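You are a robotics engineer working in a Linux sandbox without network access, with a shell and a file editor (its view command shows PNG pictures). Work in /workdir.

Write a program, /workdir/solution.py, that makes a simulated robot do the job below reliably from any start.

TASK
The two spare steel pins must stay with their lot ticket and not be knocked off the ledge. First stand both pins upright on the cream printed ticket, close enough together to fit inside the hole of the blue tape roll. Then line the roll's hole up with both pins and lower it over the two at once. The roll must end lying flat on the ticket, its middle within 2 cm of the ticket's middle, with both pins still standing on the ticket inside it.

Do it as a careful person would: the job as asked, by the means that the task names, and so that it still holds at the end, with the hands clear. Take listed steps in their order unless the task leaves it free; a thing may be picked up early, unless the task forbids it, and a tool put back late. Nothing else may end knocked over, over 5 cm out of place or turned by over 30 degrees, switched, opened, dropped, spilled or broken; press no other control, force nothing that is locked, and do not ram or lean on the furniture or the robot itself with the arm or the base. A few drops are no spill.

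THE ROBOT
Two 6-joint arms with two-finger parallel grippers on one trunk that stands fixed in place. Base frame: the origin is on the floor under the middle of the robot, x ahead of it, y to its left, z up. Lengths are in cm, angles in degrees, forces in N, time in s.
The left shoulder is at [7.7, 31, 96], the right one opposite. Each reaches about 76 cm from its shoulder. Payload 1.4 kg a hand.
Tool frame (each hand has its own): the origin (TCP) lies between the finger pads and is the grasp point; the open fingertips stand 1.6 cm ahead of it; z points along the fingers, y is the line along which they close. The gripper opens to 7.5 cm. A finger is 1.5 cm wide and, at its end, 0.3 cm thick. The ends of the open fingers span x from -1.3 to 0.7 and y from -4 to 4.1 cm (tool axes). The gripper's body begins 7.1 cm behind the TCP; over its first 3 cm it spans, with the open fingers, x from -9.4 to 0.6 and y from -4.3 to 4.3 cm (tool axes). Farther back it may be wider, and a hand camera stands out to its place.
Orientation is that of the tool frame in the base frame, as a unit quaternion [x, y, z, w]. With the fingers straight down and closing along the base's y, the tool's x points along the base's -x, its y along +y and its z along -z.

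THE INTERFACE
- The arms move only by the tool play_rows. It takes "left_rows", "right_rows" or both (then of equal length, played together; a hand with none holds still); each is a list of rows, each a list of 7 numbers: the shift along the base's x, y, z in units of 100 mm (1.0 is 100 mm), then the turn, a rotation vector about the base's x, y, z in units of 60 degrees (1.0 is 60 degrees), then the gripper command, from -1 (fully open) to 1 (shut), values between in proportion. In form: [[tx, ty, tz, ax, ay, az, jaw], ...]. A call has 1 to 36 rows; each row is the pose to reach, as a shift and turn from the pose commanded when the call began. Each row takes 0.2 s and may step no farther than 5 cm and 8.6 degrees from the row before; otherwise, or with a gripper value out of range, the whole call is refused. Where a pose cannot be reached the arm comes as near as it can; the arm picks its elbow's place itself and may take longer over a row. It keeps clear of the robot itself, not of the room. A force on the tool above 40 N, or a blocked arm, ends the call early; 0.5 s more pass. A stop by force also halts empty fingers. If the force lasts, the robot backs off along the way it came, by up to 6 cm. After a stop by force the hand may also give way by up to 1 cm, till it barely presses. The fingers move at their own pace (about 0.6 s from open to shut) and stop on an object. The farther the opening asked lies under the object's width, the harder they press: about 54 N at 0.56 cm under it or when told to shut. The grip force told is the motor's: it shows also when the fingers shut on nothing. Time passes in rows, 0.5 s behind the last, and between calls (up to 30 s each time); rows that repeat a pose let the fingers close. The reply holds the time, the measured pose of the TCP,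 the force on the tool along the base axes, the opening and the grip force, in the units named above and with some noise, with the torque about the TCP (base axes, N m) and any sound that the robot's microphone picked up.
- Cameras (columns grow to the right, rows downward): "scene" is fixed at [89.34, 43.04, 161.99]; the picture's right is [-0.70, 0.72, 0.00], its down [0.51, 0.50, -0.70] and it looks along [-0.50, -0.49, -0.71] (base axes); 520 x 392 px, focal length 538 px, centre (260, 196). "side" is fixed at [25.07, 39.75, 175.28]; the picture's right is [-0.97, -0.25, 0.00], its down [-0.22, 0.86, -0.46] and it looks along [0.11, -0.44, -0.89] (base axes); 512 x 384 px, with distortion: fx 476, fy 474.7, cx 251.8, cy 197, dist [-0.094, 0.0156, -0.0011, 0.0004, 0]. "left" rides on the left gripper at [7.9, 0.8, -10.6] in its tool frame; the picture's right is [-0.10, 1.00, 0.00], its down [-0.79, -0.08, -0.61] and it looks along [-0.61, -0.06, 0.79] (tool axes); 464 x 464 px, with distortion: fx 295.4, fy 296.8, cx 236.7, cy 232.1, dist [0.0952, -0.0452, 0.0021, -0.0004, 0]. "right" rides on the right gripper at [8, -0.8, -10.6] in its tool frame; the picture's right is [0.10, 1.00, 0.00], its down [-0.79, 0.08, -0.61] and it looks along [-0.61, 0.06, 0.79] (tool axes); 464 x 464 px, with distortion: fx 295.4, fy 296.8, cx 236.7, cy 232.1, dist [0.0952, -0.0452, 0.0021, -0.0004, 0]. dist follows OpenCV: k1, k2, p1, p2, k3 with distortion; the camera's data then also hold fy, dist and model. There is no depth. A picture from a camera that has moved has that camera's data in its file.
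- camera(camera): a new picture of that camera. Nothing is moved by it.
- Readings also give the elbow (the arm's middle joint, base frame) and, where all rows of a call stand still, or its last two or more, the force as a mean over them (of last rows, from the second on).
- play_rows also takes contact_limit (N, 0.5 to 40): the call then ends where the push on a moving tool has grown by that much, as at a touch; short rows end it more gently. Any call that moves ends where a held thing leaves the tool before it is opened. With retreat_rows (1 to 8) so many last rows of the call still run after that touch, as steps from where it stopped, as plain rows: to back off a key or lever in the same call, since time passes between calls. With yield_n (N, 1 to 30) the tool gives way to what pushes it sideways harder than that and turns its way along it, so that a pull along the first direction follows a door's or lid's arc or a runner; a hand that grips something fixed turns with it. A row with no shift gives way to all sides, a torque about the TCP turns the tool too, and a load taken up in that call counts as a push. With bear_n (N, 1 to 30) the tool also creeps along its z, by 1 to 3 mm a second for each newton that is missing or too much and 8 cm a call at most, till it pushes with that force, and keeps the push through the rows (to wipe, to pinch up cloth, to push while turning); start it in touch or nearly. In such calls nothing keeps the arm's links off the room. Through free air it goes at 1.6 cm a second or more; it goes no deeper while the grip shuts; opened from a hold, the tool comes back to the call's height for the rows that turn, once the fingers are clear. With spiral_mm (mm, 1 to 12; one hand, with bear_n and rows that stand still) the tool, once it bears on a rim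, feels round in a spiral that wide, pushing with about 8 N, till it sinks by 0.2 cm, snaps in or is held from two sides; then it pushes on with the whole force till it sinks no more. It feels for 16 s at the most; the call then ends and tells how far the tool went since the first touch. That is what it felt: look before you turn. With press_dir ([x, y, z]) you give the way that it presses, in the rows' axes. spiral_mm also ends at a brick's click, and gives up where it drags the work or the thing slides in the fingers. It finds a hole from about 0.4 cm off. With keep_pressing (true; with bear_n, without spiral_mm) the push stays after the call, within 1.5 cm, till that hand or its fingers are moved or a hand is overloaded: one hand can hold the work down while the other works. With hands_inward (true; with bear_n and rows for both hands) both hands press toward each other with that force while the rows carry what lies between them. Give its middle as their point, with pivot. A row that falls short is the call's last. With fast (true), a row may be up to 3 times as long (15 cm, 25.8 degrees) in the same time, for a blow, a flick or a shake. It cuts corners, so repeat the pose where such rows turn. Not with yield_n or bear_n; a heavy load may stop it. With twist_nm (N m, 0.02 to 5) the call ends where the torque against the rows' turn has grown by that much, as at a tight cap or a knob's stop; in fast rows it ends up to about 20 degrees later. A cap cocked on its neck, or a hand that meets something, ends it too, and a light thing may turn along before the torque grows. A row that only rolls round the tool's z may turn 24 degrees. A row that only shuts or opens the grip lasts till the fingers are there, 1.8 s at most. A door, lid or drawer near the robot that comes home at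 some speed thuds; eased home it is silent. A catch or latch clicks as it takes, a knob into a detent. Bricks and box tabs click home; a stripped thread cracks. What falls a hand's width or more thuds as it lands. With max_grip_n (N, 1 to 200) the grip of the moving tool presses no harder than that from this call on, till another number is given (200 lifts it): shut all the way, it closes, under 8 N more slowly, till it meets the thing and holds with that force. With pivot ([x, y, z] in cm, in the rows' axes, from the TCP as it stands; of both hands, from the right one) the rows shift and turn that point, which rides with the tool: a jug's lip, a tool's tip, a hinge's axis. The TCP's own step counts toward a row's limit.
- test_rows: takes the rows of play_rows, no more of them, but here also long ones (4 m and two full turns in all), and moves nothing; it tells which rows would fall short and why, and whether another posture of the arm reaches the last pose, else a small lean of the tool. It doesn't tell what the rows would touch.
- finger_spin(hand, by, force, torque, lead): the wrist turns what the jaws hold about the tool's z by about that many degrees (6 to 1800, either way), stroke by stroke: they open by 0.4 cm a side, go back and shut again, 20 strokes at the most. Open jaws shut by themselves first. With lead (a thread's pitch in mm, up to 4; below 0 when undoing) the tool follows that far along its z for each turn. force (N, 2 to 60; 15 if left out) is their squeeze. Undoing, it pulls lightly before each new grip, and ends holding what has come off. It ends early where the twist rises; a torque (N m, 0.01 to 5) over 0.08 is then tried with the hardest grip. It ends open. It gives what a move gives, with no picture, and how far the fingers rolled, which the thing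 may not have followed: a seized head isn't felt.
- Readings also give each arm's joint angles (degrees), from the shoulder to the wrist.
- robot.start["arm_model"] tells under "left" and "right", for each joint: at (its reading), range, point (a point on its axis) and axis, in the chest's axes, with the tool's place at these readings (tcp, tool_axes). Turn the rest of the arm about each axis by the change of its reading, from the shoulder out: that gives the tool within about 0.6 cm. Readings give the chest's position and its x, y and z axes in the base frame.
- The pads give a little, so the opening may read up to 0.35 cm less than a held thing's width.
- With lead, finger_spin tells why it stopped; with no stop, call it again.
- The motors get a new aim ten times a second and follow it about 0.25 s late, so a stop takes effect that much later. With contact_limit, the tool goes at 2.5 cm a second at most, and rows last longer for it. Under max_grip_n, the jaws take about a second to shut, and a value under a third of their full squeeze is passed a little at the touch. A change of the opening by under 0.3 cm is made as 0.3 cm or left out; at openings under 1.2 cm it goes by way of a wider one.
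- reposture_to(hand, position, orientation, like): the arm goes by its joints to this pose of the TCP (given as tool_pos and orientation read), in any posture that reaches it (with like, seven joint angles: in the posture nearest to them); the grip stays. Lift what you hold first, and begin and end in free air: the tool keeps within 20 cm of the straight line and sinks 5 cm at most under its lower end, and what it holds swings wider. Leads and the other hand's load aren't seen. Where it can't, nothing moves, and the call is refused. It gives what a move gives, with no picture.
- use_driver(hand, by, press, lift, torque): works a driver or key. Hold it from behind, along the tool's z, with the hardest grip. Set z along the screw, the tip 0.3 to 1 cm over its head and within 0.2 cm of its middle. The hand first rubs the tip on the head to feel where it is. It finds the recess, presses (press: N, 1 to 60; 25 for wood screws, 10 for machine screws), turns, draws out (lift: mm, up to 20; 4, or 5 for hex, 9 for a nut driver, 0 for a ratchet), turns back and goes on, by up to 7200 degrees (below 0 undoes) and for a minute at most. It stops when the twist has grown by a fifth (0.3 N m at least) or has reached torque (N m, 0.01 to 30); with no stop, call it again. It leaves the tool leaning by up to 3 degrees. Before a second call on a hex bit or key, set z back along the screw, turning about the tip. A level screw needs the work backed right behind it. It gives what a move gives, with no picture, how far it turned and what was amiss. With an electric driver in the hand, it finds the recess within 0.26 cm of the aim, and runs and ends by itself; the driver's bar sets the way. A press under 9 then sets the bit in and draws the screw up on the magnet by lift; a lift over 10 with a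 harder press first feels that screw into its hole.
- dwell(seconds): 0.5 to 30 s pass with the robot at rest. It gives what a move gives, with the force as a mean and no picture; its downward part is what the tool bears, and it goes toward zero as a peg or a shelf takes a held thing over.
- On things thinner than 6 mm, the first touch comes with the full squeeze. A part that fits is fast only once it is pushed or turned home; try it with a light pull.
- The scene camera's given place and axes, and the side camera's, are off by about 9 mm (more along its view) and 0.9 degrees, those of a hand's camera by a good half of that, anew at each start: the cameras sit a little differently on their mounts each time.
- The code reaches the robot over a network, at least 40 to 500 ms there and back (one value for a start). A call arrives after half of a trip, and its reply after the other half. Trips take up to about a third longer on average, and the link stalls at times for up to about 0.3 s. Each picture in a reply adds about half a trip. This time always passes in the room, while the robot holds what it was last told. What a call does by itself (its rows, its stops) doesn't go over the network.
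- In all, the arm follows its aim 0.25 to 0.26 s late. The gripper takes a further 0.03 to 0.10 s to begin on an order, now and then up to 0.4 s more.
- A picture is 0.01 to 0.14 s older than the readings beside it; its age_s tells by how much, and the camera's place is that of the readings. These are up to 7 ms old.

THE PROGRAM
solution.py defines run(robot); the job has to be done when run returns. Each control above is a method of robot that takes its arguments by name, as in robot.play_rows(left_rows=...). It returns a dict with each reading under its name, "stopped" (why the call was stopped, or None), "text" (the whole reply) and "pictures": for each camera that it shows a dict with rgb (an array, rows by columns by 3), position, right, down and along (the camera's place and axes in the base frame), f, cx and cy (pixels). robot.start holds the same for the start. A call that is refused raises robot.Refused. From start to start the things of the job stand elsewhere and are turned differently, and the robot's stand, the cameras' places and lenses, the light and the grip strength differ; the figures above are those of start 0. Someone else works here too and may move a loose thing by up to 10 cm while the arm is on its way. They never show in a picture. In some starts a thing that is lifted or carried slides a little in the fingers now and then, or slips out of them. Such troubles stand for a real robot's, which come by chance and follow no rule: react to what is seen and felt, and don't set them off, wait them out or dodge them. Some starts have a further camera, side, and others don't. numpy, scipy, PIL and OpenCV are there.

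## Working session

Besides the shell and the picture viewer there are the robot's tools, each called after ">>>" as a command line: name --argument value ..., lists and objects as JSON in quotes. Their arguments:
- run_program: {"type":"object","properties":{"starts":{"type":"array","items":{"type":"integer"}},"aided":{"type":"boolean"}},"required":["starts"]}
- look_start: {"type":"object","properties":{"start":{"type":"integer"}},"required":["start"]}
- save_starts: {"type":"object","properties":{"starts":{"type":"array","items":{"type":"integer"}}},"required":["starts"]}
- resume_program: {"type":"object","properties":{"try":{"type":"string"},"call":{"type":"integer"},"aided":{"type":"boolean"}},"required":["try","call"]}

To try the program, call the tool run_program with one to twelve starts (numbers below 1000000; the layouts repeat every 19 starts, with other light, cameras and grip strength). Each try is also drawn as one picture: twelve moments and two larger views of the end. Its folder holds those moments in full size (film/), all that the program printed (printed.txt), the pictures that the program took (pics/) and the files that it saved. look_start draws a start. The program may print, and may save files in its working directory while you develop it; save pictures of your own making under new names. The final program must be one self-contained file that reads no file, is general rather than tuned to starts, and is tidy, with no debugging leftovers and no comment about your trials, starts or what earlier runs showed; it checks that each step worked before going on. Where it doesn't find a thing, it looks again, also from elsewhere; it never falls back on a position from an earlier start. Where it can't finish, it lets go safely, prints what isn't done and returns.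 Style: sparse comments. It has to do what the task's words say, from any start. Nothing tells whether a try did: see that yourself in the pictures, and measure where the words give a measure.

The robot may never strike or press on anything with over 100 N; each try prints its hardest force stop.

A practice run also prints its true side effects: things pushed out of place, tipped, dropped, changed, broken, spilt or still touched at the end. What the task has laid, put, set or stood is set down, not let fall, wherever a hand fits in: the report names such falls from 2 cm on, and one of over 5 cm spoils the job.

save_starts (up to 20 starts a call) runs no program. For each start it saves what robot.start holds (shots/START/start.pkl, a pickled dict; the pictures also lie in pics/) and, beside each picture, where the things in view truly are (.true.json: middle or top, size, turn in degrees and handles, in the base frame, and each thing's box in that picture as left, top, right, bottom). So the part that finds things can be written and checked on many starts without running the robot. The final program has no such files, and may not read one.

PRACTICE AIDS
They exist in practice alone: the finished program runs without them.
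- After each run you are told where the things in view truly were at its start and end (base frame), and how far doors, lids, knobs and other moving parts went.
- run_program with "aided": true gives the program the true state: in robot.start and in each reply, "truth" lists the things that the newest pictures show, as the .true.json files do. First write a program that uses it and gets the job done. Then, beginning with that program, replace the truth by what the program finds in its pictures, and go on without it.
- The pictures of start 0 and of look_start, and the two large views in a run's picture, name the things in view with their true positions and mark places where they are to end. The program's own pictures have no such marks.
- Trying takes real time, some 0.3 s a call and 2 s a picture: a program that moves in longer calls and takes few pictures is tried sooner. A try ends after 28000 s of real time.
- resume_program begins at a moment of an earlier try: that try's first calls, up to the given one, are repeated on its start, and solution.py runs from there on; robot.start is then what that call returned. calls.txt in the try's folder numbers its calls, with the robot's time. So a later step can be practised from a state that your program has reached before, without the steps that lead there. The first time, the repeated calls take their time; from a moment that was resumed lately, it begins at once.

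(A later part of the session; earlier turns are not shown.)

View /workdir/runs/027_start126/film.png

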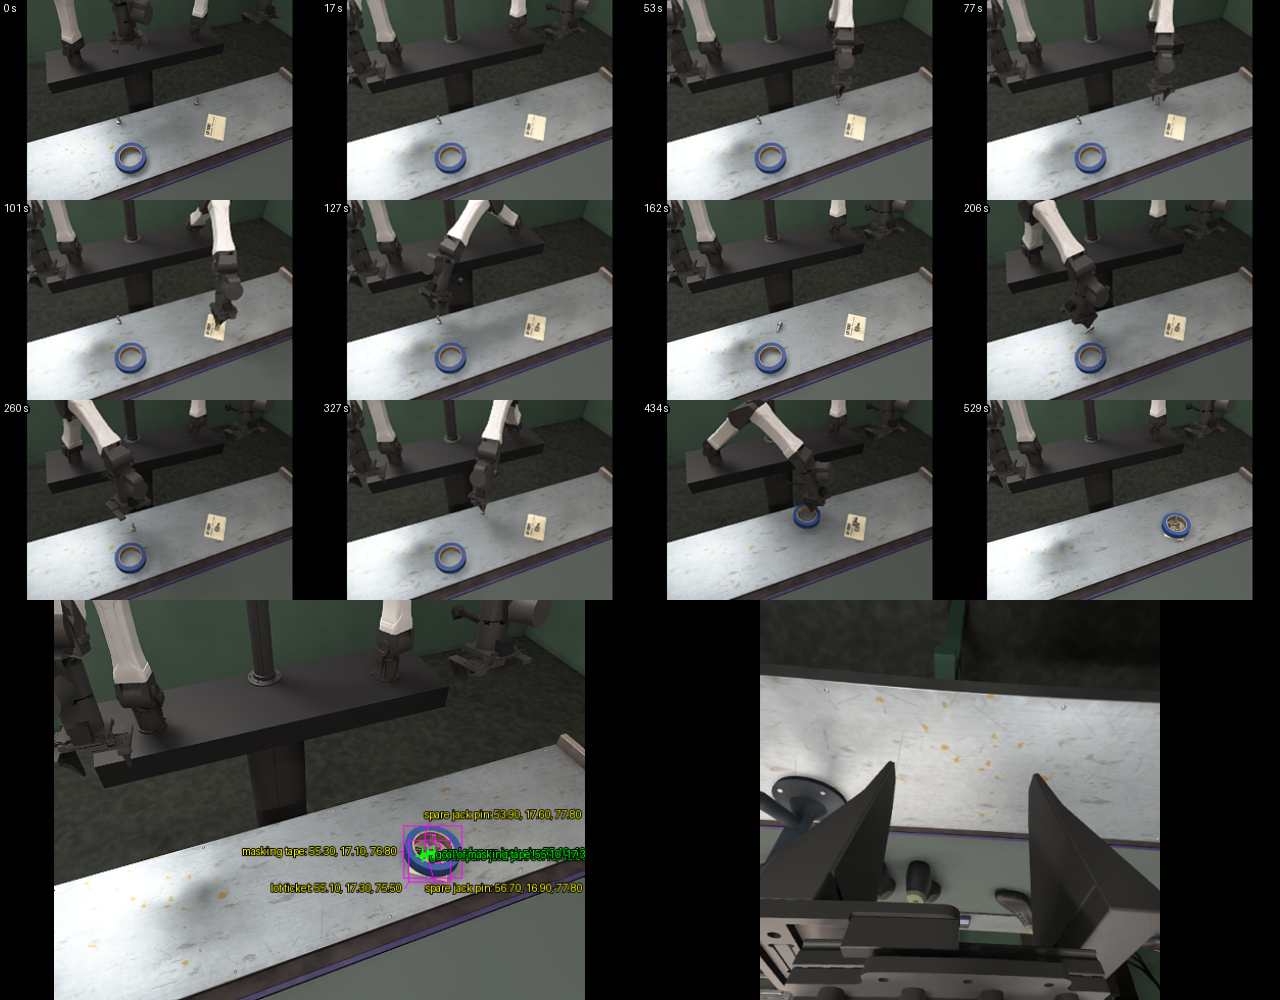

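>>> run_program --starts '[134,135,136,137,138,139,140,141,142,143,144,145]'

```text
start 134: the program ran to its end; ended at 235 s after 129 calls; force stops 0; side effects: none; picture: runs/028_start134/film.png
truly, at the start (base frame, cm): spare jack pin middle [41.1, 31.1, 77.7], turned 89.0 degrees; lot ticket middle [52.9, 25.7, 75.5], turned -165.0 degrees; spare jack pin middle [49.1, -3.9, 77.7], turned -19.0 degrees; masking tape middle [57.3, -19.9, 76.7], turned -48.0 degrees
truly, at the end (base frame, cm): spare jack pin middle [54.6, 25.4, 77.8], turned 82.0 degrees; lot ticket middle [52.9, 25.7, 75.5], turned -165.0 degrees; spare jack pin middle [51.7, 26.0, 77.8], turned 14.0 degrees; masking tape middle [53.3, 25.7, 76.8], turned -8.0 degrees
Done.

start 135: the program ran to its end; ended at 192 s after 107 calls; force stops 0; side effects: none; picture: runs/028_start135/film.png
truly, at the start (base frame, cm): spare jack pin middle [50.8, 10.9, 77.7], turned -91.0 degrees; lot ticket middle [58.1, -4.1, 75.5], turned 53.0 degrees; spare jack pin middle [46.5, -19.3, 77.7], turned -131.0 degrees; masking tape middle [40.2, -29.5, 76.7], turned 93.0 degrees
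truly, at the end (base frame, cm): spare jack pin middle [59.5, -3.1, 77.8], turned -106.0 degrees; lot ticket middle [58.1, -4.1, 75.5], turned 53.0 degrees; spare jack pin middle [56.9, -4.8, 77.8], turned -122.0 degrees; masking tape middle [58.1, -3.9, 76.8], turned 115.0 degrees
Done.

start 136: the program ran to its end; ended at 225 s after 131 calls; force stops 0; side effects: none; picture: runs/028_start136/film.png
truly, at the start (base frame, cm): spare jack pin middle [37.1, 11.9, 77.7], turned 93.0 degrees; lot ticket middle [53.9, 1.7, 75.5], turned -34.0 degrees; spare jack pin middle [37.5, -17.8, 77.7], turned -180.0 degrees; masking tape middle [57.1, -24.6, 76.7], turned 123.0 degrees
truly, at the end (base frame, cm): spare jack pin middle [54.9, 2.8, 77.8], turned 93.0 degrees; lot ticket middle [53.9, 1.7, 75.5], turned -34.0 degrees; spare jack pin middle [52.8, 0.6, 77.8], turned -168.0 degrees; masking tape middle [53.7, 1.9, 76.8], turned 163.0 degrees
Done.

start 137: the program ran to its end; ended at 296 s after 151 calls; force stops 0; side effects: none; picture: runs/028_start137/film.png
truly, at the start (base frame, cm): spare jack pin middle [41.5, 5.3, 77.7], turned -169.0 degrees; lot ticket middle [53.5, 10.9, 75.5], turned 20.0 degrees; spare jack pin middle [38.0, -16.6, 77.7], turned 112.0 degrees; masking tape middle [56.2, -10.3, 76.7], turned -80.0 degrees
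truly, at the end (base frame, cm): spare jack pin middle [54.9, 10.3, 77.8], turned -157.0 degrees; lot ticket middle [53.5, 10.9, 75.5], turned 20.0 degrees; spare jack pin middle [52.3, 11.5, 77.8], turned 149.0 degrees; masking tape middle [53.5, 10.9, 76.8], turned -54.0 degrees
Done.

start 138: the program ran to its end; ended at 279 s after 156 calls; force stops 0; side effects: none; picture: runs/028_start138/film.png
truly, at the start (base frame, cm): spare jack pin middle [37.8, 11.7, 77.7], turned -114.0 degrees; lot ticket middle [57.5, 9.8, 75.5], turned 71.0 degrees; spare jack pin middle [38.9, -13.9, 77.7], turned -110.0 degrees; masking tape middle [51.2, -27.0, 76.7], turned -147.0 degrees
truly, at the end (base frame, cm): spare jack pin middle [58.9, 9.0, 77.8], turned -104.0 degrees; lot ticket middle [57.5, 9.8, 75.5], turned 71.0 degrees; spare jack pin middle [56.2, 10.7, 77.8], turned -76.0 degrees; masking tape middle [57.5, 9.9, 76.8], turned -113.0 degrees
Done.

start 139: the program ran to its end; ended at 276 s after 159 calls; force stops 0; side effects: none; picture: runs/028_start139/film.png
truly, at the start (base frame, cm): spare jack pin middle [48.9, 27.4, 77.7], turned 23.0 degrees; lot ticket middle [52.5, 13.5, 75.5], turned -141.0 degrees; spare jack pin middle [40.4, -8.9, 77.7], turned 89.0 degrees; masking tape middle [51.2, -13.3, 76.7], turned -119.0 degrees
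truly, at the end (base frame, cm): spare jack pin middle [53.9, 12.9, 77.8], turned 7.0 degrees; lot ticket middle [52.5, 13.5, 75.5], turned -141.0 degrees; spare jack pin middle [51.1, 13.9, 77.8], turned 118.0 degrees; masking tape middle [52.6, 13.5, 76.8], turned -79.0 degrees
Done.

start 140: the program ran to its end; ended at 244 s after 129 calls; force stops 0; side effects: none; picture: runs/028_start140/film.png
truly, at the start (base frame, cm): spare jack pin middle [42.1, 0.3, 77.7], turned -62.0 degrees; lot ticket middle [53.3, 2.4, 75.5], turned -35.0 degrees; spare jack pin middle [42.5, -17.0, 77.7], turned -138.0 degrees; masking tape middle [38.8, -35.8, 76.7], turned 19.0 degrees
truly, at the end (base frame, cm): spare jack pin middle [54.5, 3.2, 77.8], turned -51.0 degrees; lot ticket middle [53.3, 2.4, 75.5], turned -35.0 degrees; spare jack pin middle [51.9, 1.5, 77.8], turned -123.0 degrees; masking tape middle [53.0, 2.3, 76.8], turned 83.0 degrees
Setback: the roll is sliding out of the fingers
Done.

start 141: the program ran to its end; ended at 256 s after 131 calls; force stops 0; side effects: none; picture: runs/028_start141/film.png
truly, at the start (base frame, cm): spare jack pin middle [38.4, 8.4, 77.7], turned -40.0 degrees; lot ticket middle [50.0, 13.0, 75.5], turned -82.0 degrees; spare jack pin middle [48.8, -10.3, 77.7], turned -113.0 degrees; masking tape middle [39.7, -21.7, 76.7], turned 153.0 degrees
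truly, at the end (base frame, cm): spare jack pin middle [53.0, 13.0, 77.8], turned -29.0 degrees; lot ticket middle [51.3, 13.6, 75.5], turned -78.0 degrees; spare jack pin middle [50.5, 14.2, 77.8], turned -89.0 degrees; masking tape middle [51.7, 13.5, 76.8], turned -172.0 degrees
Setback: the pin is sliding out of the fingers
Done.

start 142: the program ran to its end; ended at 292 s after 129 calls; force stops 0; side effects: none; picture: runs/028_start142/film.png
truly, at the start (base frame, cm): spare jack pin middle [34.1, 10.9, 77.7], turned -49.0 degrees; lot ticket middle [51.0, 16.2, 75.5], turned 80.0 degrees; spare jack pin middle [38.0, 0.6, 77.7], turned -114.0 degrees; masking tape middle [46.1, -21.8, 76.7], turned -1.0 degrees
truly, at the end (base frame, cm): spare jack pin middle [52.8, 15.9, 77.8], turned -32.0 degrees; lot ticket middle [51.0, 16.2, 75.5], turned 80.0 degrees; spare jack pin middle [49.7, 16.5, 77.8], turned -88.0 degrees; masking tape middle [51.1, 16.1, 76.8], turned 48.0 degrees
Done.

start 143: the program ran to its end; ended at 216 s after 111 calls; force stops 0; side effects: none; picture: runs/028_start143/film.png
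truly, at the start (base frame, cm): spare jack pin middle [55.5, 14.7, 77.7], turned -128.0 degrees; lot ticket middle [55.3, 2.4, 75.5], turned 5.0 degrees; spare jack pin middle [42.4, -17.1, 77.7], turned -175.0 degrees; masking tape middle [61.6, -14.7, 76.7], turned -37.0 degrees
truly, at the end (base frame, cm): spare jack pin middle [56.4, 3.4, 77.8], turned -138.0 degrees; lot ticket middle [55.3, 2.4, 75.5], turned 5.0 degrees; spare jack pin middle [54.4, 1.4, 77.8], turned -163.0 degrees; masking tape middle [55.5, 2.6, 76.8], turned -18.0 degrees
Setback: the roll is not where it was
Done.

start 144: the program ran to its end; ended at 240 s after 123 calls; force stops 0; side effects: none; picture: runs/028_start144/film.png
truly, at the start (base frame, cm): spare jack pin middle [41.5, 15.0, 77.7], turned 144.0 degrees; lot ticket middle [50.9, 13.1, 75.5], turned -61.0 degrees; spare jack pin middle [52.5, 0.0, 77.7], turned -154.0 degrees; masking tape middle [45.5, -16.8, 76.7], turned -170.0 degrees
truly, at the end (base frame, cm): spare jack pin middle [52.2, 12.6, 77.8], turned 146.0 degrees; lot ticket middle [50.9, 13.1, 75.5], turned -61.0 degrees; spare jack pin middle [49.4, 13.5, 77.8], turned -143.0 degrees; masking tape middle [50.7, 12.9, 76.8], turned -164.0 degrees
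Done.

start 145: the program ran to its end; ended at 245 s after 128 calls; force stops 0; side effects: none; picture: runs/028_start145/film.png
truly, at the start (base frame, cm): spare jack pin middle [41.2, 15.8, 77.7], turned -170.0 degrees; lot ticket middle [55.1, 17.3, 75.5], turned 143.0 degrees; spare jack pin middle [39.2, -19.1, 77.7], turned -127.0 degrees; masking tape middle [57.1, -19.1, 76.7], turned 9.0 degrees
truly, at the end (base frame, cm): spare jack pin middle [56.4, 17.0, 77.8], turned -162.0 degrees; lot ticket middle [55.1, 17.3, 75.5], turned 143.0 degrees; spare jack pin middle [53.4, 17.8, 77.8], turned -86.0 degrees; masking tape middle [54.9, 17.4, 76.8], turned 54.0 degrees
Done.
```

View /workdir/runs/028_start141/film.png

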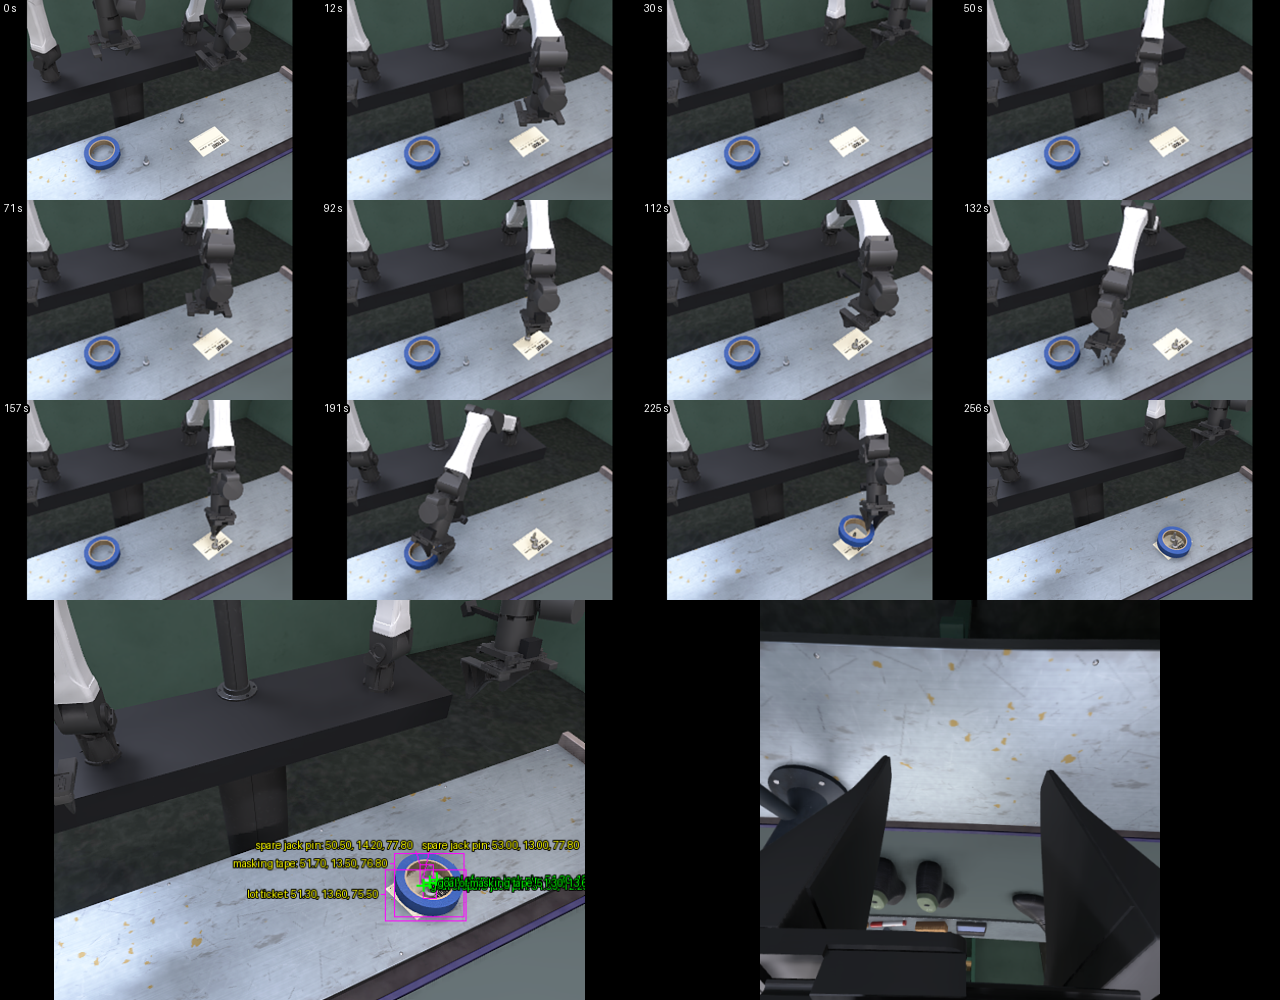

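```bash
cd /workdir && cmp solution.py runs/028_start145/solution.py && cmp solution.py runs/027_start122/solution.py && echo same; grep -lE "sliding|left the tool" runs/02[78]_*/printed.txt | wc -l; grep -l "left the tool" runs/02[78]_*/printed.txt; grep -L "^Done" runs/02[78]_*/printed.txt
```

```text
same
8
runs/027_start125/printed.txt
runs/027_start126/printed.txt
```

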